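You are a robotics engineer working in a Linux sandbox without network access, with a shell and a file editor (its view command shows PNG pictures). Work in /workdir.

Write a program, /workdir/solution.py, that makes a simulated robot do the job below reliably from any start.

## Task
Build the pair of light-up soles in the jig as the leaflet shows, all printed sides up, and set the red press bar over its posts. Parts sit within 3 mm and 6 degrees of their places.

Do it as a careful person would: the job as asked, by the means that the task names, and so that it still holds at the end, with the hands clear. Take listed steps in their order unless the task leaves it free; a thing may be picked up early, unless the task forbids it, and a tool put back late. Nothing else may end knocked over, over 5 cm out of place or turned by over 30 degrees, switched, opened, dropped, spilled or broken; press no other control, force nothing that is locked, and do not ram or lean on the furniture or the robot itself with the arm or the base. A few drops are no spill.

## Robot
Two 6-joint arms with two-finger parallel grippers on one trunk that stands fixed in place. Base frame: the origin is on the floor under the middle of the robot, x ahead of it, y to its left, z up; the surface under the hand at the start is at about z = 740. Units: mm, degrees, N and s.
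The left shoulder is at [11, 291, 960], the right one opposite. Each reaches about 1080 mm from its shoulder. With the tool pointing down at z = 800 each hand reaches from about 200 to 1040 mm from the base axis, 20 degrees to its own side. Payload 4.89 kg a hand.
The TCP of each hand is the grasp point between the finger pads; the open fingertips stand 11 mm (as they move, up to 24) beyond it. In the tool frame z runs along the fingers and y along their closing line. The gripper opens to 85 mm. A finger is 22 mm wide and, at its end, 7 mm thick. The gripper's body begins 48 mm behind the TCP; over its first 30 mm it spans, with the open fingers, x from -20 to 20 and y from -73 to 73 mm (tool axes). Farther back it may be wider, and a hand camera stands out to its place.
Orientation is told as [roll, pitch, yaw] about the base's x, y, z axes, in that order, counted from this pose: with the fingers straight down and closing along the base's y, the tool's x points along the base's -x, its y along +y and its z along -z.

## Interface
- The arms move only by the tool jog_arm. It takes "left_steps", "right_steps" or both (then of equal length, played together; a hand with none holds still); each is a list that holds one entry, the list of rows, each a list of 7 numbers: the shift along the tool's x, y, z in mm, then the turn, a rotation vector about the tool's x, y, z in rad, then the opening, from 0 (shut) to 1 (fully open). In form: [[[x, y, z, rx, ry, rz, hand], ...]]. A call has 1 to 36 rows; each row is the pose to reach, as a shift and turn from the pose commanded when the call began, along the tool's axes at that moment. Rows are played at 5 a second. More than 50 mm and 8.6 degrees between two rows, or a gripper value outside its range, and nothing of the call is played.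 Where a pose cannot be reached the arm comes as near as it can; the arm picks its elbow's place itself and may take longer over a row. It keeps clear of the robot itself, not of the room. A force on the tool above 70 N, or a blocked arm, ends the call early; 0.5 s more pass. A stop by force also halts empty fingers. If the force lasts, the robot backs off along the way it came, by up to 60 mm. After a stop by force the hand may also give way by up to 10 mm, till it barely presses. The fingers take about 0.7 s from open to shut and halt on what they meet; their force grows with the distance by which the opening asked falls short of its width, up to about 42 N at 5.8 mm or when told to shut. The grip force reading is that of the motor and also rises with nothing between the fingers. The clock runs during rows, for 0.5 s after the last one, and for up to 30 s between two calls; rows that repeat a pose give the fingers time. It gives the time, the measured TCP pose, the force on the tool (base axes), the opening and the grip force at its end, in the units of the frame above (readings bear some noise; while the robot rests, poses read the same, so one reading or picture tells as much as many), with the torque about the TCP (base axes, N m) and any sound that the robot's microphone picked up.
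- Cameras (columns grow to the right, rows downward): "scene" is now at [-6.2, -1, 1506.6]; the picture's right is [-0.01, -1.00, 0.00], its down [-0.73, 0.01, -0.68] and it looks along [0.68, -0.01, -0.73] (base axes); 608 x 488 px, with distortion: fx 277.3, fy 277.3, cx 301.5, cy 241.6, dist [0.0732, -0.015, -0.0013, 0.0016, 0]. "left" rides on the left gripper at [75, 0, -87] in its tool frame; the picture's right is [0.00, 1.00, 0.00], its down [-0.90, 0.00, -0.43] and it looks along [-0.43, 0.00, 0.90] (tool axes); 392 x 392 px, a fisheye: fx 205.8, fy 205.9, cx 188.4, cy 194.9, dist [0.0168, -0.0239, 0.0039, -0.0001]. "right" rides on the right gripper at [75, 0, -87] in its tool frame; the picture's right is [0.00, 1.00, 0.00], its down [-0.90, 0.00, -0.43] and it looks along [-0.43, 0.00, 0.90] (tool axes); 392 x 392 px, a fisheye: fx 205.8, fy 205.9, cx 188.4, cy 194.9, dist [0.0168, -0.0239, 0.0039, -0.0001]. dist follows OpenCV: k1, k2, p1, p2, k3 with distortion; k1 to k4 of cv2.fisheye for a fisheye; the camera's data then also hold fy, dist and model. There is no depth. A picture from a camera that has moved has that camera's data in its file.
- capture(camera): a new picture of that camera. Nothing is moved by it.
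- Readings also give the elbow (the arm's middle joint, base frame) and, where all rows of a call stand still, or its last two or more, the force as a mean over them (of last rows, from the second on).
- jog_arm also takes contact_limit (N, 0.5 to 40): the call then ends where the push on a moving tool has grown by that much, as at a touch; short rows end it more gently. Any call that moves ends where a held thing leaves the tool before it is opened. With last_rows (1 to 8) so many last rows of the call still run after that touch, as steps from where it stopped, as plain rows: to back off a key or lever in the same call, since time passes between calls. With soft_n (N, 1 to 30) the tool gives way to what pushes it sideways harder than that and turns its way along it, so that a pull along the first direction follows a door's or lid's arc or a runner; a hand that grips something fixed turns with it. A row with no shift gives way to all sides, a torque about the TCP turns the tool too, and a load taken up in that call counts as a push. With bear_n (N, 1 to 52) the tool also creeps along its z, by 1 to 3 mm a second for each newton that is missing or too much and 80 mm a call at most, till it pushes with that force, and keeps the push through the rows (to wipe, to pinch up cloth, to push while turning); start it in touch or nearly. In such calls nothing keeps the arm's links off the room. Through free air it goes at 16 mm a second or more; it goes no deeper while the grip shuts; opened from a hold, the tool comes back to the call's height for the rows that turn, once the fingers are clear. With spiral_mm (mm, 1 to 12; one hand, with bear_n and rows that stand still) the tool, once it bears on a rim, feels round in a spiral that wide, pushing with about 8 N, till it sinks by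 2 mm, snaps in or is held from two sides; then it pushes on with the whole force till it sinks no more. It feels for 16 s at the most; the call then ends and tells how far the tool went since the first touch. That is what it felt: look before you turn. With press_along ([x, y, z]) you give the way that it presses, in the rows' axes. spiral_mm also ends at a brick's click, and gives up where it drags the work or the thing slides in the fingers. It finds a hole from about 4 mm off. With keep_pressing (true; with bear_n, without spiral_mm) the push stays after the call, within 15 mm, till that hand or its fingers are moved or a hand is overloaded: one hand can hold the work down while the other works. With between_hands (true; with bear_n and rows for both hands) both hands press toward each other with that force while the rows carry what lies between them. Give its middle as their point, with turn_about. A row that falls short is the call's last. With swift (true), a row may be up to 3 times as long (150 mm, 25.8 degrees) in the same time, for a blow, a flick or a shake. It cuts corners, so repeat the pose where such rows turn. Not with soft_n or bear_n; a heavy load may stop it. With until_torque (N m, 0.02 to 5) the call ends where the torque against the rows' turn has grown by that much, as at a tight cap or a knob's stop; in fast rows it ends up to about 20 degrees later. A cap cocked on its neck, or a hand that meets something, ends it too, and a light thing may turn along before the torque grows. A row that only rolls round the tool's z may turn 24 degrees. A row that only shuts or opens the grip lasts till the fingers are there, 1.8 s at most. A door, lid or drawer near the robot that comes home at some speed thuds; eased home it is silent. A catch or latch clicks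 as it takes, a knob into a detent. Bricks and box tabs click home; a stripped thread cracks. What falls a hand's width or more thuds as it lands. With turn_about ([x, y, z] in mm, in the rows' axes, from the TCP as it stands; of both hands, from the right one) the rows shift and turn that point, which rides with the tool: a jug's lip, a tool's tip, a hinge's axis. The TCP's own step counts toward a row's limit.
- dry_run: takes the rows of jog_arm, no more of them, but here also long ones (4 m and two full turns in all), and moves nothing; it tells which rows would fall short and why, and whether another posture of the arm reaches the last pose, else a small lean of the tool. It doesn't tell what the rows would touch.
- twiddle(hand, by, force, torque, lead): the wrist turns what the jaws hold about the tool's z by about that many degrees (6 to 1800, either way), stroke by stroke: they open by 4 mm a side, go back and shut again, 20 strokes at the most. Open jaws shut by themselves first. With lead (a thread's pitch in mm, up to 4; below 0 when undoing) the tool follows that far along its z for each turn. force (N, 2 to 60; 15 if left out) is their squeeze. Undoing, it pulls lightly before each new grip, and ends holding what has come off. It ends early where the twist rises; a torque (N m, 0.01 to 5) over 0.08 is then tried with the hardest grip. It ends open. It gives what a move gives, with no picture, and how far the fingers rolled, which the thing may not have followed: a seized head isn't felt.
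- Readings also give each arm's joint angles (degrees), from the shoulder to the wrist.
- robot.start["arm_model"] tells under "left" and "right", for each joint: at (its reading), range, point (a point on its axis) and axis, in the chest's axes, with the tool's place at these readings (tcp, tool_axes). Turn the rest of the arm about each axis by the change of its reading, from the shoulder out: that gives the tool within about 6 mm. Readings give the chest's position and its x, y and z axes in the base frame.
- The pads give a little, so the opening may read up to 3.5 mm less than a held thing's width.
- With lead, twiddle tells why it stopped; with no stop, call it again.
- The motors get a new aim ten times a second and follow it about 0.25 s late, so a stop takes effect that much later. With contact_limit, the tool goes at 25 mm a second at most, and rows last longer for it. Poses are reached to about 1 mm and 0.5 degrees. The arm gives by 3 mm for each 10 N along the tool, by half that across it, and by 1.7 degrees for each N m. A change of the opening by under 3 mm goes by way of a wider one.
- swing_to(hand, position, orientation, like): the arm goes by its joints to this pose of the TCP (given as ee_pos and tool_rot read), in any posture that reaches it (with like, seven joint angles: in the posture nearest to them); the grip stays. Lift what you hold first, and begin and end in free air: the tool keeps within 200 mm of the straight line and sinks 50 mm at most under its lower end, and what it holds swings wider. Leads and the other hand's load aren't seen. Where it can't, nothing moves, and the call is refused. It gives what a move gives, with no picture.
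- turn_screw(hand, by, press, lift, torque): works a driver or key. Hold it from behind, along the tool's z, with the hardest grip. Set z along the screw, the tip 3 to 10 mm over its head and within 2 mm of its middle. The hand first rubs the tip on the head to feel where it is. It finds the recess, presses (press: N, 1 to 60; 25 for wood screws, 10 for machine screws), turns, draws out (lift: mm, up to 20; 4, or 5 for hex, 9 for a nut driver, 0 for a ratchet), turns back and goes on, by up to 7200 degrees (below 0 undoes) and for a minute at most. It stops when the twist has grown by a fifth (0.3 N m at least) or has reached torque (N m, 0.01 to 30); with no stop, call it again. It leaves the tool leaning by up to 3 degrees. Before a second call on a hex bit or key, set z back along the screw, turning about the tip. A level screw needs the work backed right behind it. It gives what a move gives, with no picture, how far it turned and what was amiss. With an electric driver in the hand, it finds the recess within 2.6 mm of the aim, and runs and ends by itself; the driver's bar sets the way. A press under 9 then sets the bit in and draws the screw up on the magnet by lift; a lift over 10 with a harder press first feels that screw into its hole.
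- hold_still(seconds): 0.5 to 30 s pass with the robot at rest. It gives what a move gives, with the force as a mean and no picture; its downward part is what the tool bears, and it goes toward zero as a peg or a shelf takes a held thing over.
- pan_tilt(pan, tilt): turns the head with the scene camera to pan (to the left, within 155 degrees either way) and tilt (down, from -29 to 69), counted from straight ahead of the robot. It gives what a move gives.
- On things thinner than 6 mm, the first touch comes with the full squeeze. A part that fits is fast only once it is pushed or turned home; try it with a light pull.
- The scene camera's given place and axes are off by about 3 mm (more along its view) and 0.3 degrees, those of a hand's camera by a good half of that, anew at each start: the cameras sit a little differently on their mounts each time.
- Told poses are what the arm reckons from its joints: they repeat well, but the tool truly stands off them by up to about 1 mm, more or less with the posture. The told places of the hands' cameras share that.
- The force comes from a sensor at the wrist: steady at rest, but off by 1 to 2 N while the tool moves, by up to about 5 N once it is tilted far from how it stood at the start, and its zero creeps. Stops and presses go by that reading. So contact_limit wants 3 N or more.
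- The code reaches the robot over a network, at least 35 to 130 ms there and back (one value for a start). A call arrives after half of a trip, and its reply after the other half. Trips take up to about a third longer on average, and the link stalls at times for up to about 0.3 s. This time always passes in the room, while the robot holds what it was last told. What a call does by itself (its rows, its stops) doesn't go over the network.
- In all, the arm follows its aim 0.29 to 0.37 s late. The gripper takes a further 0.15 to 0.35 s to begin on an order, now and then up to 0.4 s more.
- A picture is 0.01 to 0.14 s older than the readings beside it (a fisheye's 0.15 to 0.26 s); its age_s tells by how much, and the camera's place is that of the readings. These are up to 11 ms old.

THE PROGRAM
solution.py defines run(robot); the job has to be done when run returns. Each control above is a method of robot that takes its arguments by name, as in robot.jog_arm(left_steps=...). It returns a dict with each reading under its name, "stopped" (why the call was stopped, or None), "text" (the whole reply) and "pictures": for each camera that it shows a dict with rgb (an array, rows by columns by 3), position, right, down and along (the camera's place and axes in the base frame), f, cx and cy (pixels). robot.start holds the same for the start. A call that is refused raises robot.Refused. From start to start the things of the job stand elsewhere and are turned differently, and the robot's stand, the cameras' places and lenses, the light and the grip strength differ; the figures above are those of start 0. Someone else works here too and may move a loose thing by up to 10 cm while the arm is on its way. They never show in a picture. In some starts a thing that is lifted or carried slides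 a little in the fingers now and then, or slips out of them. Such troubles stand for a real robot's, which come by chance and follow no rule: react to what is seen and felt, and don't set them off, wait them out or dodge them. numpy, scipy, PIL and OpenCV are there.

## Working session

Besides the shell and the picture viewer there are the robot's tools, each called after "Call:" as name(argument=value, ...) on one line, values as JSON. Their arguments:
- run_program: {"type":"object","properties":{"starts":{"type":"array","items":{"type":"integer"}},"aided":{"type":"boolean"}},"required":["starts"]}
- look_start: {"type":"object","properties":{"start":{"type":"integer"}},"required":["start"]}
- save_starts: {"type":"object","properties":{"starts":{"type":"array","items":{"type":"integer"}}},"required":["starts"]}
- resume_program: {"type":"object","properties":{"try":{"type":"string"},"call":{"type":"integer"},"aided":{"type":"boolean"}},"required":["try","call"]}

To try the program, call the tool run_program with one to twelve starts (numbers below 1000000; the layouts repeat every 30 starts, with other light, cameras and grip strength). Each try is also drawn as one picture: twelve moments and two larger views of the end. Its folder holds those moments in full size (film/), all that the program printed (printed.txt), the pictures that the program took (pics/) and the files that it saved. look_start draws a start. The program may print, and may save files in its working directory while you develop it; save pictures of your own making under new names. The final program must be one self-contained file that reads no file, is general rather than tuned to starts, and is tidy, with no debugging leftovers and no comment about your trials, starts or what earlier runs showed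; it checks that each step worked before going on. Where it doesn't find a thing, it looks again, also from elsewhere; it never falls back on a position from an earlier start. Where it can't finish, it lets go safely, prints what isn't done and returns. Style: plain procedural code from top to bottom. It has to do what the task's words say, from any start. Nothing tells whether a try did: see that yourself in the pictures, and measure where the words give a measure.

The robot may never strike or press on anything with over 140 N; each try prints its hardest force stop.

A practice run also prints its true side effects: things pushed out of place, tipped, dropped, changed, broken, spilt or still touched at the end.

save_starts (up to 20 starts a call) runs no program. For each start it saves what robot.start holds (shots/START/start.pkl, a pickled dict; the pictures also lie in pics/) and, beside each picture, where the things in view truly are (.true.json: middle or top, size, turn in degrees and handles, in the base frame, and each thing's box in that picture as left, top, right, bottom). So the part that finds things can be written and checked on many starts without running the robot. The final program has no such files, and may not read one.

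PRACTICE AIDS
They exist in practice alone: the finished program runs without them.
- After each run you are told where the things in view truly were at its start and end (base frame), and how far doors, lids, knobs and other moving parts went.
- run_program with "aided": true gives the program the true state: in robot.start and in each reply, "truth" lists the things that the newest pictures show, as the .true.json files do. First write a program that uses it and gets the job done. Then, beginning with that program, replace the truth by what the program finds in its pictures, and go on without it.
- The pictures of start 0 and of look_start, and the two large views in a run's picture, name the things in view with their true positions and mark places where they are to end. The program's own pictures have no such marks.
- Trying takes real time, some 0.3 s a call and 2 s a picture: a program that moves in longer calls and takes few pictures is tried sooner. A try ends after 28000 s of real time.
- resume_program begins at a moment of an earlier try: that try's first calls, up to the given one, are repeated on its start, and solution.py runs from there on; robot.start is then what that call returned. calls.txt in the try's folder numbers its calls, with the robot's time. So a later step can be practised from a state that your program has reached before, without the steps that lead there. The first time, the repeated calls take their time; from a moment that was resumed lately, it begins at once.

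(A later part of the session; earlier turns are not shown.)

```bash
cd /workdir && cat src/c_arms.py; cat src/z_dev.py
```

```text
# ---------------------------------------------------------------- arms

TOOL = np.diag([-1.0, 1.0, -1.0, 1.0])  # the tool's axes in the hand's frame
FULL_OPENING = 85.0
TRAVEL = TABLE + 105.0  # the TCP's height at which fingers and load clear the posts
PARKED = {'left': np.array([430.0, 560, 1020, 0, 0, 0]), 'right': np.array([430.0, -560, 1020, 0, 0, 0])}
HAND_OVER = np.array([470.0, 40.0, 1000.0])  # where the left hand offers a part to the right one
CAMERA_OFFSET = 75.0
# The arm: TCP to wrist along the tool, the wrist's step forward and sideways, the wrist's turn.
TOOL_LENGTH, WRIST_STEP, WRIST_SIDE, WRIST_TURN = 242.0, 100.0, 134.0, 171.0
# Shoulder to wrist: as far as fine work goes, and as far as the arm is ever stretched.
EASY_STRETCH, FULL_STRETCH = 803.0, 812.0


def hand_balls(opening=FULL_OPENING, load=0.0):
    """Balls (x, y, z, radius in the hand's frame) round the gripper's body, the camera, the wrist,
    the fingers, and a load that reaches so far along x."""
    balls = [(0, 0, 90, 46), (-CAMERA_OFFSET, 0, 90, 32), (0, 0, 170, 50), (0, 0, 245, 62)]
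    for s in (1, -1):
        balls += [(0, s * (opening / 2 + 2), 4 - tip_reach(opening), 14), (0, s * (opening / 4 + 32), 45, 26),
                  (s * load, 0, -25, 20 if load else 0)]
    return np.array(balls, float)


OPEN_HAND = hand_balls()


def lifted(pose, z):
    """The pose at another height."""
    return np.r_[pose[:2], z, pose[3:]]


def tcp(rig, hand):
    """The hand's measured pose, its yaw counted on past half a turn like that of the aim."""
    roll, pitch, yaw = rig['reading'][hand + '_tool_rot']
    near = rig['aim'][hand][3] if hand in rig['aim'] else 0.0
    return np.array([*rig['reading'][hand + '_ee_pos'], near + wrap(yaw - near), pitch, roll])


def gap(rig, hand):
    return rig['reading'][hand + '_finger_gap']


def posture(rig, hand, pose):
    """How far the arm is stretched at the pose, and the angle of its last joint."""
    axes = frame(*pose)[:3, :3]
    wrist = pose[:3] + TOOL_LENGTH * axes[:, 2] - rig['shoulders'][hand]
    heading = np.arctan2(wrist[1], wrist[0]) + SIDES[hand] * np.arcsin(
        min(1.0, WRIST_SIDE / np.hypot(wrist[0], wrist[1])))
    step = np.cross([-np.sin(heading), np.cos(heading), 0], axes[:, 2])
    step /= np.linalg.norm(step)
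    wrist -= WRIST_STEP * step
    turn = np.degrees(np.arctan2(np.cross(step, axes[:, 0]) @ axes[:, 2], step @ axes[:, 0]))
    turn += 360 * np.round((pose[3] - np.degrees(heading) - turn) / 360)
    return np.hypot(wrist[:2] @ [np.cos(heading), np.sin(heading)], wrist[2]), turn


def unwound(rig, hand, pose):
    """The pose with its yaw counted so that the last joint is within half a turn."""
    return pose - [0, 0, 0, 360 * np.round(posture(rig, hand, pose)[1] / 360), 0, 0]


def leaflet_room(rig, pose, balls):
    """The distance of the hand from the leaflet."""
    if rig['leaflet'] is None:
        return np.inf
    x, y, z = carry(relative(rig['leaflet'], pose), balls[:, :3]).T
    in_front = (z * LEAFLET_SLOPE - x) / np.hypot(1, LEAFLET_SLOPE)
    return (np.max([in_front, np.abs(y) - LEAFLET_HALF, z - LEAFLET_TOP], axis=0) - balls[:, 3]).min()


def feasible(rig, hand, pose, balls=OPEN_HAND, stretch=EASY_STRETCH, room=10.0):
    """Whether the arm reaches the pose, also from above, with the hand clear of the leaflet."""
    for point in (pose, lifted(pose, max(pose[2], TRAVEL))):
        length, turn = posture(rig, hand, point)
        if length > stretch or abs(wrap(turn)) > WRIST_TURN or leaflet_room(rig, point, balls) < room:
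            return False
    return True


def drawn_in(rig, hand, pose, distance):
    """The pose shifted toward the robot."""
    inward = rig['shoulders'][hand][:2] - pose[:2]
    return pose + np.r_[distance * inward / np.linalg.norm(inward), 0, 0, 0, 0]


def move(rig, hand, *poses, opening=None, step=45.0, rest=0, **options):
    """Go through the poses on straight lines, then stay for `rest` rows. False if the arm stopped
    or fell short on the way."""
    if opening is not None:
        rig['opening'][hand] = float(np.clip(opening, 0, FULL_OPENING))
    path, last = [], rig['aim'][hand]
    for pose in poses:
        rows = max(np.linalg.norm((pose - last)[:3]) / step, np.linalg.norm((pose - last)[3:]) / 8.0)
        path += list(np.linspace(last, pose, int(np.ceil(rows)) + 1)[1:])
        last = pose
    path += [last] * max(rest, 0 if path else 1)
    while path:
        turns = np.cumsum(np.linalg.norm(np.diff([rig['aim'][hand], *path], axis=0)[:, 3:], axis=1))
        count = min(36, int((turns < 170).sum()))
        from_tool = np.linalg.inv(frame(*rig['aim'][hand]) @ TOOL)
        rows = []
        for pose in path[:count]:
            change = from_tool @ frame(*pose) @ TOOL
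            rows.append([*change[:3, 3].tolist(), *Rotation.from_matrix(change[:3, :3]).as_rotvec().tolist(),
                         rig['opening'][hand] / FULL_OPENING])
        try:
            reading = rig['reading'] = rig['robot'].jog_arm(**{hand + '_steps': [rows]}, **options)
        except rig['robot'].Refused as refusal:
            print('A move was refused:', refusal)
            return False
        rig['aim'][hand], path = path[count - 1], path[count:]
        halted = bool(reading['stopped']) or 'out of reach' in reading['text']
        if 'left the tool' in reading['text']:  # let the fingers show whether they are empty
            rig['reading'] = rig['robot'].hold_still(seconds=0.5)
        if halted or 'bear_n' in options:
            rig['aim'][hand] = tcp(rig, hand)
            rig['adrift'] = set(SIDES)
        if halted:
            return False
    return True


def rise(rig, hand):
    """Go up to the travelling height. Rows count from the commanded pose, which a stop leaves only
    roughly known, so after a stop it is set anew."""
    if rig['aim'][hand][2] < TRAVEL - 1:
        move(rig, hand, lifted(rig['aim'][hand], TRAVEL))
    if hand in rig['adrift']:
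        here = tcp(rig, hand)
        try:
            rig['reading'] = rig['robot'].swing_to(
                hand=hand, position=here[:3].tolist(), orientation=[here[5], here[4], wrap(here[3])],
                like=rig['reading'][hand + '_joint angles'])
            rig['aim'][hand] = here
        except rig['robot'].Refused:
            pass
        rig['adrift'].discard(hand)


def travel(rig, hand, goal, load=0.0, **options):
    """Go up to the travelling height, over to the goal round the leaflet, and down to it."""
    if hand in rig['adrift']:
        rise(rig, hand)
    goal = unwound(rig, hand, goal)
    start, end = (lifted(pose, max(pose[2], TRAVEL)) for pose in (rig['aim'][hand], goal))
    balls = hand_balls(options.get('opening', gap(rig, hand)), load)
    for back_start, back_end in sorted(itertools.product((0, 60, 130, 220), repeat=2), key=sum):
        route = [start, drawn_in(rig, hand, start, back_start), drawn_in(rig, hand, end, back_end), end]
        if all(posture(rig, hand, pose)[0] <= FULL_STRETCH + 1 and leaflet_room(rig, pose, balls) >= 5
               for pose in np.linspace(route[1], route[2], 12)):
            break
    return move(rig, hand, *route, goal, **options)


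def park(rig, hand):
    if np.linalg.norm(rig['aim'][hand][:3] - PARKED[hand][:3]) > 20:
        rise(rig, hand)
        travel(rig, hand, PARKED[hand], opening=FULL_OPENING)


def other(side):
    return 'right' if side == 'left' else 'left'


def touch_down(rig, hand, z, force=4.0, step=4.0):
    """Go straight down to the height, or until the hand meets something. True if it met nothing."""
    goal = lifted(rig['aim'][hand], z)
    free = move(rig, hand, goal, step=step, contact_limit=force)
    if not free:
        rig['aim'][hand] = lifted(goal, tcp(rig, hand)[2])
    return free


def set_opening(rig, hand, opening):
    move(rig, hand, opening=opening, rest=5)


def look(rig, hand):
    """A view from the hand's camera."""
    picture = rig['robot'].capture(camera=hand)['pictures'][hand]
    return hide_leaflet(make_view(picture, rig['mount'][hand], tcp(rig, hand), gap(rig, hand)), rig['leaflet'])


def look_down_on(rig, hand, point, z=TRAVEL):
    """A view from straight above a point, or from as near to that as the hand can get."""
    park(rig, other(hand))
    outward = np.subtract(point[:2], rig['shoulders'][hand][:2])
    yaw = 0.5 * np.degrees(np.arctan2(outward[1], outward[0]))
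    ideal = within([point[0], point[1], z, yaw], [CAMERA_OFFSET, 0, 0])
    for distance in range(0, 400, 10):
        pose = drawn_in(rig, hand, ideal, distance)
        if feasible(rig, hand, pose, room=20.0):
            break
    travel(rig, hand, pose, opening=FULL_OPENING, rest=3)
    return look(rig, hand)




# ======================= development logging =======================
import pickle as _pk, time as _time
np.set_printoptions(precision=2, suppress=True, linewidth=220)
_D = dict(rig=None, n=0, fits=[])
import builtins as _b
_log = open('log.txt', 'w')
def print(*a):
    _b.print(*a, file=_log, flush=True)
    if str(a[0]).startswith(('Not done', 'END', 'A move')): _b.print(*a)
def _t(): return f"[{_D['rig']['reading']['t']:.0f}s c{_D.get('calls',0)}]" if _D['rig'] else ''
def _f(v):
    if isinstance(v, np.ndarray): return '(' + ' '.join(f'{x:.2f}'.rstrip('0').rstrip('.') for x in v.ravel()[:12]) + ')'
    if isinstance(v, dict): return '' if ('image' in v or 'robot' in v) else '{' + ' '.join(f'{k}={_f(x)}' for k, x in v.items()) + '}'
    if isinstance(v, (tuple, list)): return '[' + ' '.join(_f(x) for x in v) + ']'
    if isinstance(v, float): return f'{v:.2f}'
    return '' if callable(v) else str(v)
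def _notes(r): return [l[:200] for l in r['text'].split('\n') if l and not l.startswith(('left_', 'right_', 'left joints', 'right joints', 'chest', 'head pan', 't:', 'stopped in'))]
def _wrap(name, pre=False, extra=None):
    f = globals()[name]
    def g(*a, **k):
        if a and isinstance(a[0], dict) and 'robot' in a[0]: _D['rig'] = a[0]
        if pre and name == 'inspect': _pk.dump(({x: y for x, y in a[0].items() if x not in ('robot', 'reading')}, a[1:], _D['n']), open(f"rig{_D['calls']}.pkl", 'wb'))
        if pre: print(_t(), '>', name, _f(a), _f(k))
        r = f(*a, **k)
        print(_t(), ' ', name, '' if pre else _f([x for x in a if isinstance(x, str)]), '->', _f(r), extra(a, r) if extra else '')
        if name in ('identify', 'is_seated', 'survey') and 'truth' in _D:
            ks = [x.replace('tread', 'outsole') for x in a if isinstance(x, str) and x not in SIDES]
            T = _D['truth']; T = T['things'] if isinstance(T, dict) else T
            print('        truth', [(t['name'][:9], t['centre'], t['yaw'] + 90, t['tilt']) for t in T if (ks and ks[0] in t['name']) or (not ks and t['tilt'] > 2 and t['name'] != 'leaflet')])
        return r
    globals()[name] = g
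_fit = fit
def fit(views, model, guess, spread, *a, **k):
    r = _fit(views, model, guess, spread, *a, **k)
    print('        fit', [v.get('n') for v in views], _f(r[0]), f'q={r[1]:.2f}')
    _D['fits'].append(([(v.get('n'), v['camera']) for v in views], model, np.array(guess), spread, k, r))
    return r
_mv = make_view
def make_view(picture, *a, **k):
    v = _mv(picture, *a, **k); _D['n'] += 1; v['n'] = _D['n']
    _pk.dump((picture, [np.copy(x) if isinstance(x, np.ndarray) else x for x in a], k), open(f"view{_D['n']}.pkl", 'wb'))
    return v
_move = move
def move(rig, hand, *poses, **k):
    _D['rig'] = rig
    ok = _move(rig, hand, *poses, **k); r = rig['reading']
    if not ok or 'contact_limit' in k or 'bear_n' in k or (not poses):
        print('      move', hand, 'spiral' if 'spiral_mm' in k else 'bear' if 'bear_n' in k else 'touch' if 'contact_limit' in k else '', 'ok' if ok else 'STOP', _f(tcp(rig, hand)), 'want', _f(poses[-1]) if poses else '', 'F', r[hand + '_contact_force'], 'T', r[hand + '_wrist_torque'], 'gap', gap(rig, hand),
              (r['stopped'] or '')[:90] if 'as much as was asked' not in (r['stopped'] or '') else '', _notes(r) or '')
    elif _notes(r): print('      NOTE', _notes(r))
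    return ok
for _n in ('inspect', 'set_down', 'insert', 'turn_over', 'salvage', 'nudge'): _wrap(_n, pre=True)
for _n in ('identify', 'find_leaning', 'find_blotch', 'grasp', 'measure_held', 'press_home', 'is_seated', 'find_fixtures', 'survey') + EXTRA_LOG: 
    if _n in globals(): _wrap(_n)
_wrap('calibrate', extra=lambda a, r: _f(a[0]['jig'].get(a[1])) + _f(a[0]['mount'][a[1]]) + _f(a[0]['leaflet']))
class _Counter:
    def __init__(s, r): s.r = r; s.start = r.start; s.Refused = r.Refused
    def __getattr__(s, n):
        f = getattr(s.r, n)
        def g(**k):
            _D['calls'] = _D.get('calls', 0) + 1
            if n == 'jog_arm' and _D.get('drop'):
                key = _D['drop'][0] + '_steps'
                if key in k and len(k[key][0]) > 6:
                    rows = k[key][0]; cut = _rng.integers(max(1, len(rows) - 10) if 'late' in MODE else 1, len(rows) - (4 if 'late' in MODE else 2))
                    if 'post' in MODE:
                        _r = _D['rig']; _h = _D['drop'][0]; M = frame(*_r['aim'][_h]) @ TOOL
                        P = np.array([(M @ [*row[:3], 1])[:3] for row in rows]); J = _r['jig'][_h]
                        d = np.abs(np.abs(P[:, 1] - J[1]) - POST_Y - _rng.uniform(-20, 25)); cut = int(d.argmin())
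                        if d.min() > 25 or abs(P[cut, 0] - J[0] - POST_X) > 130: cut = len(rows)
                        else:
                            for j in range(cut + 1, min(cut + 4, len(rows))): rows[j][:6] = rows[cut][:6] if _rng.random() < 2 else rows[j][:6]
                            del rows[cut + 4:]; _D['cut'] = numbers(M @ frame(*rows[-1][:3]) @ np.block([[Rotation.from_rotvec(rows[-1][3:6]).as_matrix(), np.zeros((3, 1))], [0, 0, 0, 1]]) @ TOOL); cut += 1
                    for row in rows[cut:]: row[6] = min(1.0, (_D['drop'][1] + 9) / 85)
                    print('      DROP at row', cut, 'of', len(rows)); _D['drop'] = None
            r = f(**k)
            if _D.pop('cut', None) is not None: r = dict(r, stopped='dev drop')
            if 'left the tool' in r.get('text', ''): print('      left the tool', r['left_ee_pos'], r['right_ee_pos'], r['left_finger_gap'], r['right_finger_gap'])
            if n == 'capture' and 'truth' in r:
                _D['truth'] = r['truth']; T = r['truth']; T = T['things'] if isinstance(T, dict) else T
                J = _D['rig']['jig'].get('left') if _D['rig'] else None
                for t in T if J is not None else []:
                    d = np.array(t['centre'][:2]) - J[:2]
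                    if abs(d[0]) < 100 and abs(d[1]) < 130: _D.setdefault('latest', {})[t['name'], bool(d[1] > 0) or 'bar' in t['name']] = (t['centre'], t['yaw'] + 90, t['tilt'])
            return r
        return g
_run = run
def run(robot):
    try: _run(_Counter(robot))
    finally:
        _pk.dump(_D['fits'], open('fits.pkl', 'wb'))
        print('LATEST', _D.get('latest'))
        print('END', _t(), len(_D['rig']['done']), 'done; views', _D['n'], 'cpu', round(_time.process_time()))
if 'drop' in MODE:
    _ins, _step, _dropped = insert, do_step, []
    def insert(rig, kind, side, hand, held, width):
        global _rng
        if not _dropped: _rng = np.random.default_rng(int(abs(rig['jig']['left'][0] * 1e4)) % 100000 + len(MODE))
        if 'post' in MODE:
            if (kind, side) not in _dropped: _D['drop'] = hand, width; _dropped.append((kind, side))
        elif _dropped.count(kind) < 1 and ((kind in INSERTS) != ('big' in MODE) or 'all' in MODE): _D['drop'] = hand, width; _dropped.append(kind)
        r = _ins(rig, kind, side, hand, held, width); _D['drop'] = None
        return r
    def do_step(rig, kind):
        if 'late' in MODE and 'all' not in MODE and 'big' not in MODE and kind == 'midsole': return False
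        if 'post' in MODE and kind not in SOLES: return True
        ok = _step(rig, kind)
        if not ok: print('Not done (dev)', kind, _t())
        return ok
if MODE.startswith('resume'):
    def _run(robot):
        _, folder, call, *more = MODE.split(':')
        rig, (kind, rough), _ = _pk.load(open(f'/workdir/runs/{folder}/rig{call}.pkl', 'rb'))
        rig.update(robot=robot, reading=robot.hold_still(seconds=0.5), tried=[], failed_grasps=[], balked=[], astray=True); _D['rig'] = rig
        kind = kind.replace('tread', 'outsole')
        if MODE.startswith('resumefresh'):
            rig['aim'] = {}; rig['aim'] = {h: tcp(rig, h) for h in SIDES}; rig['adrift'] = set(SIDES); rig['opening'] = {h: 85.0 for h in SIDES}
            rough = rig['jig']['left']
        if more: print('SETTLE', settle(rig, more[0], kind, more[1]))
        spots(rig, kind).insert(0, rough)
        _search = search
        def search2(rig, kind): rig['astray'] = True; return _search(rig, kind)
        globals()['search'] = search2
        print('Not done (dev)' if not do_step(rig, kind) else 'END ok', kind)
```

```bash
cd /workdir && cat src/a_shapes.py; cat src/b_sight.py
```

```text
"""Build the pair of light-up soles in the jig and set the press bar over its posts.

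The head camera finds the things roughly. The hand cameras measure them by fitting their known
outlines to the edges in the pictures: before each grasp, in the fingers, and in their seats.

A pose is [x, y, z, yaw, pitch, roll] in mm and degrees. A part's frame lies in the middle of its
underside, x along its length (to the toe). A hand's frame lies in the TCP, z up along the fingers,
y along their closing line, with the camera on the -x side. The dict `rig` holds the robot, its last
reading and all that has been measured and done so far.
"""
import itertools

import cv2
import numpy as np
from scipy.interpolate import CubicSpline
from scipy.ndimage import gaussian_filter1d, minimum_filter1d
from scipy.spatial.transform import Rotation

# ---------------------------------------------------------------- the things

TABLE = 740.0
SIDES = {'left': 1, 'right': -1}
STEPS = ['outsole', 'light module', 'arch support', 'toe cushion', 'midsole', 'insole', 'press bar']
SOLES = ('outsole', 'midsole', 'insole', 'tread')  # a tread is an outsole that lies upside down
THIN = ('midsole', 'insole')
HEIGHT = {'outsole': 19.0, 'tread': 19.0, 'light module': 12.0, 'arch support': 12.0, 'toe cushion': 12.0,
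          'midsole': 7.0, 'insole': 4.5, 'press bar': 24.0, 'jig': 13.0, 'leaflet': 0.0, 'arch outline': 12.0}
COLOUR = {'outsole': 'white', 'tread': 'purple', 'light module': 'green', 'arch support': 'black',
          'toe cushion': 'orange', 'midsole': 'grey', 'insole': 'purple', 'press bar': 'red'}
# Outline of the left insole; the other layers and the jig's cavities follow it at a distance.
SOLE = np.array([
    (80.2, -2.0), (77.6, 10.3), (70.7, 20.7), (60.2, 27.4), (47.9, 31.1), (35.0, 32.6), (19.9, 31.4),
    (4.9, 29.1), (-10.0, 26.9), (-25.0, 25.7), (-40.0, 25.4), (-55.0, 25.5), (-65.9, 23.6),
    (-74.2, 18.7), (-79.1, 10.2), (-80.2, 0.0), (-79.4, -10.3), (-74.8, -19.2), (-66.1, -24.2),
    (-55.0, -25.9), (-40.0, -25.2), (-25.0, -24.4), (-10.0, -24.9), (5.1, -27.5), (20.0, -30.7),
    (35.0, -32.5), (48.0, -32.2), (60.2, -29.6), (70.9, -24.0), (78.1, -14.6)])
# Inserts: half length, half width and corner radius, and the middle of the pocket in a left sole.
INSERTS = {'light module': (14.1, 10.95, 3.6), 'arch support': (17.85, 8.0, 8.0),
           'toe cushion': (16.9, 16.9, 16.9)}
POCKETS = {'light module': (-53.7, -0.6), 'arch support': (-10.9, -0.6), 'toe cushion': (39.9, -0.6)}
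POCKET_FLOOR, OUTSOLE_FLOOR, CHAMFER = 4.0, 9.0, 1.0
# Where a part bears its print: from and to along it, and how far to either side.
PRINTS = {'light module': (-11, 11, 8), 'midsole': (60, 74, 11), 'insole': (-66, -26, 15), 'tread': (-66, -26, 15)}
CAVITY_Y, CAVITY_FLOOR, RIM_TOP = 52.5, 8.0, 27.0
POST_X, POST_Y, POST_TOP = -45.0, 112.0, 57.0
PAD_HEIGHT, PAD_X = 10.0, 52.5  # the two pads under the bar
REST_TOP = 16.0
LEAFLET_HALF, LEAFLET_TOP, LEAFLET_SLOPE = 210.0, 265.0, 0.5


def frame(x, y, z, yaw=0.0, pitch=0.0, roll=0.0):
    """The 4 x 4 matrix of a pose."""
    matrix = np.eye(4)
    matrix[:3, :3] = Rotation.from_euler('ZYX', [yaw, pitch, roll], degrees=True).as_matrix()
    matrix[:3, 3] = x, y, z
    return matrix


def numbers(matrix):
    """The pose of a 4 x 4 matrix."""
    return np.r_[matrix[:3, 3], Rotation.from_matrix(matrix[:3, :3]).as_euler('ZYX', degrees=True)]


def within(outer, inner):
    """The pose `inner`, given in the frame of `outer`, in the frame that `outer` is given in."""
    return numbers(frame(*outer) @ frame(*inner))


def relative(outer, pose):
    """The pose in the frame of `outer`."""
    return numbers(np.linalg.inv(frame(*outer)) @ frame(*pose))


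def carry(pose, points):
    """Points given in the frame of the pose, in the frame that the pose is given in."""
    matrix = frame(*pose)
    return np.asarray(points, float) @ matrix[:3, :3].T + matrix[:3, 3]


def wrap(angle, period=360.0):
    return (angle + period / 2) % period - period / 2


def at_height(points, z):
    return np.c_[points, np.broadcast_to(z, len(points))]


def sole_outline(side='left', grow=0.0, y=0.0):
    """Points and outward normals round a sole."""
    closed = np.vstack([SOLE, SOLE[:1]])
    along = np.r_[0, np.cumsum(np.linalg.norm(np.diff(closed, axis=0), axis=1))]
    curve = CubicSpline(along, closed, bc_type='periodic')
    stations = np.linspace(0, along[-1], 130, endpoint=False)
    normals = curve(stations, 1)[:, ::-1] * [1, -1]
    normals /= np.linalg.norm(normals, axis=1)[:, None]
    mirror = [1, SIDES[side]]
    return (curve(stations) + grow * normals + [0, y]) * mirror, normals * mirror


def box_outline(half_x, half_y, radius, middle=(0, 0), grow=0.0, spacing=2.0):
    """Points and outward normals round a box with rounded corners."""
    corners = np.array([(1, 1), (-1, 1), (-1, -1), (1, -1)]) * [half_x - radius, half_y - radius]
    points, normals = [], []
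    for k in range(4):
        arc = np.radians(90 * k + np.linspace(0, 90, 2 + int(1.6 * (radius + grow) / spacing)))
        run = corners[(k + 1) % 4] - corners[k]
        shares = np.linspace(0, 1, 2 + int(np.linalg.norm(run) / spacing))[1:-1]
        angles = np.r_[arc, np.full(len(shares), arc[-1])]
        outward = np.c_[np.cos(angles), np.sin(angles)]
        points.append(corners[k] + np.outer(np.r_[0 * arc, shares], run) + (radius + grow) * outward)
        normals.append(outward)
    return np.vstack(points) + middle, np.vstack(normals)


def pocket_outline(insert, side='left', grow=0.0):
    return box_outline(*INSERTS[insert], np.multiply(POCKETS[insert], [1, SIDES[side]]), grow)


def footprint(kind, side='left', grow=0.0):
    """Points and outward normals round a part."""
    if kind in SOLES:
        return sole_outline(side, grow + (3.9 if kind in ('outsole', 'tread') else 0.0))
    if kind == 'press bar':
        return box_outline(125.7, 14.0, 0.5, grow=grow, spacing=3.0)
    return box_outline(*INSERTS[kind], grow=grow, spacing=1.5)


# Mixes of red, green and blue that fall off across an edge, from a thing to what surrounds it.
BRIGHTER, ANY_CHANGE = (0.33, 0.33, 0.33), (0.0, 0.0, 0.0)
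TINT = {'light module': (-0.5, 1.0, -0.5), 'arch support': (0.62, 0.0, -0.7),
        'toe cushion': (0.5, 0.0, -0.5), 'insole': (0.5, -1.0, 0.5), 'press bar': (0.7, -0.7, 0.0)}


def edge_model(kind, side='left', filled=(), where='table'):
    """The edges of a thing, a row for each point: x, y, the normal, the height of the edge where
    the wall under it faces the camera and where it does not (nan: unused), and the colour mix.
    An insert shows other edges on the 'table', on the 'jig', in the 'hand' and in its 'seat'."""
    rows = []

    def add(outline, facing, averted, mix, hole=False):
        points, normals = outline
        rest = np.tile([facing, averted, *mix], (len(points), 1))
        rows.append(np.c_[points, -normals if hole else normals, rest])

    top = HEIGHT[kind]
    if kind == 'jig':
        for cavity in SIDES:
            add(sole_outline(cavity, 4.74, CAVITY_Y), CAVITY_FLOOR, top, np.negative(BRIGHTER), hole=True)
        add(box_outline(99.8, 129.6, 8.0, spacing=8.0), np.nan, top, (0.7, 0.0, -0.7))
    elif kind == 'outsole':
        add(footprint(kind, side), np.nan, top, BRIGHTER)
        add(sole_outline(side, 0.6), top, top, BRIGHTER, hole=True)
        for insert in INSERTS:
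            if insert not in filled:
                add(pocket_outline(insert, side, 0.15), np.nan, OUTSOLE_FLOOR, BRIGHTER, hole=True)
                add(pocket_outline(insert, side, 0.15), POCKET_FLOOR, np.nan, (-0.5, 1.0, -0.5), hole=True)
    elif kind == 'midsole':
        add(footprint(kind, side), np.nan, top, ANY_CHANGE)
        for insert in INSERTS:
            add(pocket_outline(insert, side, 0.85), np.nan, top, ANY_CHANGE, hole=True)
    elif kind == 'insole':
        add(footprint(kind, side, 0.13), top, top, TINT[kind])
    elif kind == 'tread':
        add(footprint(kind, side), top, top, TINT['insole'])
    elif kind == 'press bar':
        add(footprint(kind), 8.0, top, TINT[kind])
        for y in (-POST_Y, POST_Y):
            add(box_outline(5.5, 5.5, 5.5, (y, 0), spacing=1.5), top, top, TINT[kind], hole=True)
    else:
        edge = top - {'arch support': 0.5, 'toe cushion': 0.9}.get(kind, 0.0)
        foot = OUTSOLE_FLOOR - POCKET_FLOOR if where == 'seat' else CHAMFER
        if kind == 'arch support' and where != 'table':
            add(footprint(kind), edge if where == 'jig' else foot, edge, ANY_CHANGE)
        else:
            add(footprint(kind), foot, edge, TINT[kind])
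        if kind == 'light module':
            add(box_outline(6.6, 6.6, 6.6, spacing=1.5), top, top, (0.5, 0.0, 0.5))
    return np.vstack(rows)


def pattern(kind):
    """A thing from above, as patches: colour, weight, outlines of the patch, outlines cut from it."""
    if kind == 'leaflet':
        def strip(x0, x1, y0, y1):
            return np.array([(x0, y0), (x1, y0), (x1, y1), (x0, y1)], float)
        half = LEAFLET_HALF
        sheet = [strip(0, 40, -half, half)]
        return [('pale', 0.4, sheet, []), ('table', -0.6, sheet, []),
                ('table', 0.3, [strip(-25, 0, -half, half)], []),
                ('table', 0.3, [strip(0, 40, half + 5, half + 45), strip(0, 40, -half - 45, -half - 5)], [])]
    if kind == 'jig':
        plate = [box_outline(100, 130, 8)[0]]
        cavities = [sole_outline(side, 4.0, CAVITY_Y)[0] for side in SIDES]
        return [('dark', 0.6, plate, cavities), ('pale', 0.4, cavities, []), ('dark', -0.4, cavities, []),
                ('dark', -0.3, [box_outline(100, 130, 8, grow=15)[0]], plate)]
    if kind == 'arch outline':  # all that shows of an arch support on the dark jig
        outer, inner, core = ([footprint('arch support', grow=grow)[0]] for grow in (1.5, -1.0, -3.0))
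        return [('edge', 0.7, outer, inner), ('edge', -0.7, core, []), ('dark', 0.3, inner, []),
                *((colour, -1.0, inner, []) for colour in ('table', 'white', 'purple'))]
    body = [footprint(kind)[0]]
    ring = [footprint(kind, grow=12.0)[0]], [footprint(kind, grow=3.0)[0]]
    pockets = [pocket_outline(insert)[0] for insert in INSERTS]
    if kind == 'outsole':
        return [('white', 0.6, body, pockets), ('purple', 0.4, pockets, []), ('white', -0.2, pockets, []),
                ('purple', -0.4, body, pockets), ('white', -0.4, *ring)]
    if kind == 'midsole':
        return [('grey', 1.0, body, pockets), ('grey', -0.7, pockets, []), ('purple', -0.7, pockets, []),
                ('grey', -0.4, *ring)]
    if kind == 'arch support':
        return [('black', 0.75, body, []), ('black', -0.65, *ring), ('table', 0.25, *ring), ('pale', -0.5, *ring)]
    return [(COLOUR[kind], 1.0, body, []), (COLOUR[kind], -1.0, *ring)]


# ---------------------------------------------------------------- pictures

TABLE_COLOUR = np.array([95.0, 120.0, 152.0])
# How far the fingertips stand beyond the TCP, by opening.
TIP_REACH = ([0, 9, 21, 34.5, 47, 59, 72.4, 85.2], [23.6, 23.9, 23.7, 22.8, 21.0, 18.6, 15.1, 10.5])
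# The turn after which a thing looks the same, and the turn between two trials of its pattern.
SYMMETRY = {'light module': 180, 'arch support': 180, 'toe cushion': 15, 'press bar': 180, 'arch outline': 180}
TRIAL_TURN = {'light module': 15, 'arch support': 15, 'toe cushion': 15, 'press bar': 3, 'leaflet': 2, 'jig': 3}


def tip_reach(gap):
    return float(np.interp(gap, *TIP_REACH))


def project(view, points):
    """Pixels of points in the base frame."""
    camera, k = view['camera'], view['dist']
    x, y, z = np.moveaxis((points - camera[:3, 3]) @ camera[:3, :3], -1, 0)
    if view['model'] == 'fisheye':
        radius = np.maximum(np.hypot(x, y), 1e-9)
        angle = np.arctan2(radius, z)
        bent = np.minimum(angle, 1.4) ** 2
        scale = angle * (1 + bent * (k[0] + bent * (k[1] + bent * (k[2] + bent * k[3])))) / radius
        u, v = x * scale, y * scale
    else:
        x, y = x / np.maximum(z, 1.0), y / np.maximum(z, 1.0)
        r2 = np.minimum(x * x + y * y, 3.0)
        scale = 1 + r2 * (k[0] + r2 * (k[1] + r2 * k[4]))
        u = x * scale + 2 * k[2] * x * y + k[3] * (r2 + 2 * x * x)
        v = y * scale + 2 * k[3] * x * y + k[2] * (r2 + 2 * y * y)
    return np.stack([view['f'] * u + view['cx'], view['fy'] * v + view['cy']], -1)


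def sample(image, pixels, method=cv2.INTER_LINEAR):
    pixels = np.clip(pixels, -1e3, 1e4).astype(np.float32)
    return cv2.remap(image, pixels[..., 0], pixels[..., 1], method)


def cover(view, mask, points):
    """Clear the mask where the hull of the points shows."""
    pixels = np.clip(project(view, points), -2e3, 2e3)
    cv2.fillConvexPoly(mask, cv2.convexHull(np.round(pixels).astype(np.int32)), 0)


def gripper_blocks(gap):
    """Clouds of points, in the hand's frame, whose hulls hold the gripper."""
    def box(half_x, y, z):
        return np.array(list(itertools.product((-half_x, half_x), np.linspace(*y, 4), np.linspace(*z, 4))))

    tip, half = -tip_reach(gap), gap / 2
    pad = box(11.2, (half - 0.2, half + 7.5), (tip, tip + 38))
    pad_back = box(7.0, (half + 5, half + 13), (tip + 12, tip + 38))
    joint = box(14.0, (half + 2.5, half + 16), (tip + 38, tip + 52))
    inner_link = np.vstack([box(20, (half + 3, half + 16), (tip + 50, tip + 56)), box(20, (8, 22), (62, 80))])
    outer_link = np.vstack([box(14, (half + 10, half + 36), (tip + 43, tip + 60)), box(14, (30, 70), (55, 85))])
    one_side = [pad, pad_back, joint, inner_link, outer_link, box(20, (0, 22), (54, 90)), box(20, (22, 45), (57, 90))]
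    return one_side + [block * [1, -1, 1] for block in one_side]


def log_colour(image):
    """Redness, blueness and brightness on a log scale."""
    red, green, blue = np.moveaxis(np.log(np.maximum(image, 0) + 4.0), -1, 0)
    return red - green, blue - green, (red + green + blue) / 3


def make_view(picture, mount=np.zeros(6), hand_pose=None, gap=85.0):
    """A picture with its colours set by the table's, the camera's place corrected by `mount`, and a
    mask of the pixels that don't show the gripper."""
    view = {key: picture[key] for key in ('f', 'fy', 'cx', 'cy', 'dist', 'model')}
    view['told'] = np.eye(4)
    view['told'][:3, :3] = Rotation.from_matrix(
        np.array([picture['right'], picture['down'], picture['along']], float).T).as_matrix()
    view['told'][:3, 3] = picture['position']
    view['camera'] = view['told'] @ frame(*mount)
    image = np.asarray(picture['rgb'], np.float32)
    redness, blueness, brightness = log_colour(cv2.GaussianBlur(image, (0, 0), 1.0))
    table = (blueness - redness > 0.3) & (blueness > 0.1) & (brightness > 3.8)
    if table.sum() > 1000:
        image = image * (TABLE_COLOUR / np.median(image[table], axis=0)).astype(np.float32)
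    view['image'] = image
    clear = np.ones(image.shape[:2], np.uint8)
    if hand_pose is not None:
        rows, columns = np.indices(clear.shape)
        lens = np.hypot(columns - view['cx'], rows - view['cy']) > 1.03 * view['f']
        clear[lens] = 0
        for block in gripper_blocks(gap):
            cover(view, clear, carry(hand_pose, block))
    view['clear'] = clear
    return view


def hide_leaflet(view, leaflet):
    """Mask the leaflet, whose print shows the parts too."""
    if leaflet is not None:
        for y in np.linspace(-LEAFLET_HALF, LEAFLET_HALF, 7)[:-1]:
            strip = [(z * LEAFLET_SLOPE, y + dy, z) for dy in (0, LEAFLET_HALF / 3)
                     for z in np.linspace(8, LEAFLET_TOP, 6)]
            cover(view, view['clear'], carry(leaflet, strip))
    return view


def colour_layer(view, colour):
    """How much each pixel has the colour, from 0 to 1."""
    close = view['model'] == 'fisheye'
    image = cv2.GaussianBlur(view['image'], (0, 0), 0.8) if close else view['image']
    red, blue, bright = (a - b for a, b in zip(log_colour(image), log_colour(TABLE_COLOUR)))

    def ramp(value, low, high):
        return np.clip((value - low) / (high - low), 0, 1)

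    table = ramp(np.hypot(red, blue), 0.17, 0.09)
    neutral = ramp(np.hypot(red - 0.21, blue + 0.18), 0.19, 0.11)
    layer = {
        'table': lambda: table,
        'edge': lambda: ramp(np.hypot(*np.gradient(cv2.GaussianBlur(bright, (0, 0), 0.6))), 0.01, 0.03)
        * (1 - cv2.dilate(table, np.ones((7, 7), np.uint8))),
        'pale': lambda: neutral * ramp(bright, -0.45, -0.2),
        'grey': lambda: neutral * ramp(bright, -0.45, -0.2) * ramp(bright + 3 * red, 1.1, 0.9),
        'white': lambda: neutral * ramp(bright + 3 * red, 0.7, 0.95) * ramp(bright, -0.45, -0.2),
        'dark': lambda: neutral * ramp(bright, 0.1, -0.15),
        'black': lambda: ramp(image.max(-1), 105, 75) * (ramp(red - blue, 0.03, 0.15) if close else 1.0)
        * ramp(red - blue, 0.85, 0.6),
        'purple': lambda: ramp(red + blue, 0.2, 0.4) * ramp(blue, -0.08, 0.04),
        'green': lambda: ramp(-red - blue, 0.15, 0.4) * ramp(red, 0.2, 0.1),
        'orange': lambda: ramp(blue, -0.6, -0.85) * ramp(red, 0.55, 0.68) * ramp(bright, -0.7, -0.45),
        'red': lambda: ramp(red, 0.7, 1.0) * ramp(blue, -0.75, -0.55),
    }[colour]()
    return (layer * view['clear']).astype(np.float32)


def hide_hand(view, pose):
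    """Mask a hand in the head camera's picture."""
    for low, high, behind in ((-25, 50, 25), (50, 330, 110)):
        cover(view, view['clear'], carry(pose, list(itertools.product((-behind, 45), (-80, 80), (low, high)))))


def ground_grid(low, high, z, cell):
    """Points of a level grid, x along the rows."""
    x, y = np.meshgrid(np.arange(low[0], high[0], cell), np.arange(low[1], high[1], cell), indexing='ij')
    return np.stack([x, y, np.full_like(x, z)], -1)


def colour_share(view, colour, points):
    """How much of the points shows the colour."""
    return float(sample(colour_layer(view, colour), project(view, points)[None]).mean())


def is_overturned(view, kind, pose):
    """Whether the place of a part's print is in sight and bare, or the bar shows its pads."""
    if kind == 'press bar':
        pads = np.vstack([box_outline(6, 6, 6, (x, 0))[0] for x in (-PAD_X, PAD_X)])
        return colour_share(view, 'black', carry(pose, at_height(pads, HEIGHT[kind] + PAD_HEIGHT))) > 0.4
    if kind not in PRINTS:
        return False
    start, end, half = PRINTS[kind]
    points = carry(pose, ground_grid((start, -half), (end, half), HEIGHT[kind], 0.7))
    shade = np.log(np.maximum(sample(view['image'], project(view, points))[..., 1], 0) + 4)
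    detail = cv2.GaussianBlur(shade, (0, 0), 1.0) - cv2.GaussianBlur(shade, (0, 0), 5.0)
    return colour_share(view, COLOUR[kind], points.reshape(-1, 3)) > 0.6 and detail.std() < 0.026


def pattern_kernel(patches, yaw, cell):
    """The patches turned by yaw and drawn as one weighted kernel for each colour."""
    size = int(max(np.linalg.norm(o, axis=1).max() for patch in patches for o in patch[2]) / cell) + 1
    turn = frame(0, 0, 0, yaw)[:2, :2].T
    kernels = {}
    for colour, weight, outlines, cuts in patches:
        fine = np.zeros((3 * (2 * size + 1),) * 2, np.uint8)
        for shapes, value in ((outlines, 255), (cuts, 0)):
            for outline in shapes:
                pixels = (outline @ turn / cell + size)[:, ::-1] * 3 + 1
                cv2.fillPoly(fine, [np.round(pixels).astype(np.int32)], value)
        patch = cv2.resize(fine, (2 * size + 1,) * 2, interpolation=cv2.INTER_AREA).astype(np.float32)
        kernels[colour] = kernels.get(colour, 0) + patch * (weight / patch.sum())
    return kernels


def detect(view, kind, low, high, cell, base=0.0, count=5):
    """The best matches of a thing's pattern between two corners on the table, for a thing that
    stands `base` above it: (score, pose), the best first. A perfect match scores about 1."""
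    patches = pattern(kind)
    margin = max(np.linalg.norm(o, axis=1).max() for patch in patches for o in patch[2])
    grid = ground_grid(np.subtract(low, margin), np.add(high, margin), TABLE + base + 0.7 * HEIGHT[kind], cell)
    pixels = project(view, grid)
    maps = {colour: sample(colour_layer(view, colour), pixels) for colour in {patch[0] for patch in patches}}
    step = TRIAL_TURN.get(kind, 6)
    yaws = np.arange(-44, 45, step) if kind in ('jig', 'leaflet') else np.arange(0, SYMMETRY.get(kind, 360), step)
    scores = np.array([sum(cv2.filter2D(maps[colour], -1, kernel, borderType=cv2.BORDER_CONSTANT)
                           for colour, kernel in pattern_kernel(patches, yaw, cell).items()) for yaw in yaws])
    best = np.where(((grid[..., :2] >= low) & (grid[..., :2] <= high)).all(-1), scores.max(0), -1.0)
    matches = []
    for _ in range(count):
        i, j = np.unravel_index(best.argmax(), best.shape)
        pose = np.array([*grid[i, j, :2], TABLE + base, wrap(yaws[scores[:, i, j].argmax()]), 0, 0])
        matches.append((float(best[i, j]), pose))
        best[np.linalg.norm(grid[..., :2] - pose[:2], axis=-1) < max(26.0, 0.6 * margin)] = -1.0
    return matches


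def trace_edges(view, model, pose, reach):
    """Search `reach` pixels across each edge point in sight for the edge in the picture. Gives the
    points, the pixels found, the directions of search, and which searches found an edge."""
    eye = relative(pose, view['camera'][:3, 3])[:2]
    facing = ((eye - model[:, :2]) * model[:, 2:4]).sum(1) > 0
    points = at_height(model[:, :2], np.where(facing, model[:, 4], model[:, 5]))
    model, points = model[np.isfinite(points[:, 2])], points[np.isfinite(points[:, 2])]
    pixels = project(view, carry(pose, points))
    outward = project(view, carry(pose, points + at_height(0.1 * model[:, 2:4], 0))) - pixels
    along = project(view, carry(pose, points + at_height(0.1 * model[:, [3, 2]] * [1, -1], 0))) - pixels
    across = along[:, ::-1] * [1, -1] / np.maximum(np.linalg.norm(along, axis=1), 1e-9)[:, None]
    across *= np.where((across * outward).sum(1) < 0, -1, 1)[:, None]
    offsets = np.arange(-reach - 1.5, reach + 1.6, 0.5)
    lines = pixels[:, None] + offsets[:, None] * across[:, None]
    clear = minimum_filter1d(sample(view['clear'], lines, cv2.INTER_NEAREST), 7, axis=1)
    in_sight = clear[:, np.abs(offsets) < 1.6].all(1)
    fall = -2 * gaussian_filter1d(sample(view['image'], lines, cv2.INTER_CUBIC), 1.0, axis=1, order=1)
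    mix = model[:, 6:]
    strength = np.where(mix.any(1)[:, None], (fall * mix[:, None]).sum(2), np.linalg.norm(fall, axis=2) / 1.7)
    before, middle, after = strength[:, 2:-4], strength[:, 3:-3], strength[:, 4:-2]
    peaks = np.where((middle > before) & (middle >= after) & (middle > 2.5), middle, 0.0) * clear[:, 3:-3]
    pick = np.arange(len(peaks)), (peaks * np.exp(-0.5 * (offsets[3:-3] / reach) ** 2)).argmax(1)
    curve = np.minimum(before[pick] - 2 * middle[pick] + after[pick], -1e-6)
    shift = offsets[3:-3][pick[1]] + np.clip(0.25 * (before[pick] - after[pick]) / curve, -0.5, 0.5)
    found = pixels + shift[:, None] * across
    return points[in_sight], found[in_sight], across[in_sight], peaks[pick][in_sight] > 0


def fit(views, model, guess, spread, mount_spread=None, reaches=(6, 4, 2.5, 1.5, 1.5)):
    """Fit a thing's pose to the edges in the views; `spread` tells how far each of its numbers may be
    from the guess. With `mount_spread` the camera's mount is fitted too, and its six numbers follow
    the pose's. Also gives the quality: the share of the edges in sight that lie where they should."""
    start, spread = np.array(guess, float), np.array(spread, float)
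    if mount_spread is not None:
        start, spread = np.r_[start, np.zeros(6)], np.r_[spread, mount_spread]

    def placed(values):
        if mount_spread is None:
            return views
        return [dict(view, camera=view['told'] @ frame(*values[6:])) for view in views]

    def misses(values, traces):
        return np.concatenate([((project(view, carry(values[:6], points)) - found) * across).sum(1)
                               for view, (points, found, across, _) in zip(placed(values), traces)])

    values = start.copy()
    for reach in reaches:
        traces = [trace_edges(view, model, values[:6], reach) for view in placed(values)]
        hit = np.concatenate([trace[3] for trace in traces])
        if hit.sum() < 12:
            return values, 0.0
        miss = misses(values, traces)
        slopes = np.array([misses(values + 0.01 * unit, traces) - miss for unit in np.eye(len(values))]).T / 0.01
        trust = 10.0 * min(1.0, 40.0 * len(views) / hit.sum())
        change = np.zeros(len(values))
        for scale in np.geomspace(reach / 2, max(0.35, reach / 6), 6):
            weights = trust * hit / (1 + ((miss + slopes @ change) / scale) ** 2)
            change = -np.linalg.solve(slopes.T @ (weights[:, None] * slopes) + np.diag(spread ** -2.0),
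                                      slopes.T @ (weights * miss) + (values - start) / spread ** 2)
        values = values + change
    return values, float(np.mean(hit * np.exp(-0.5 * (misses(values, traces) / 0.45) ** 2)))
```

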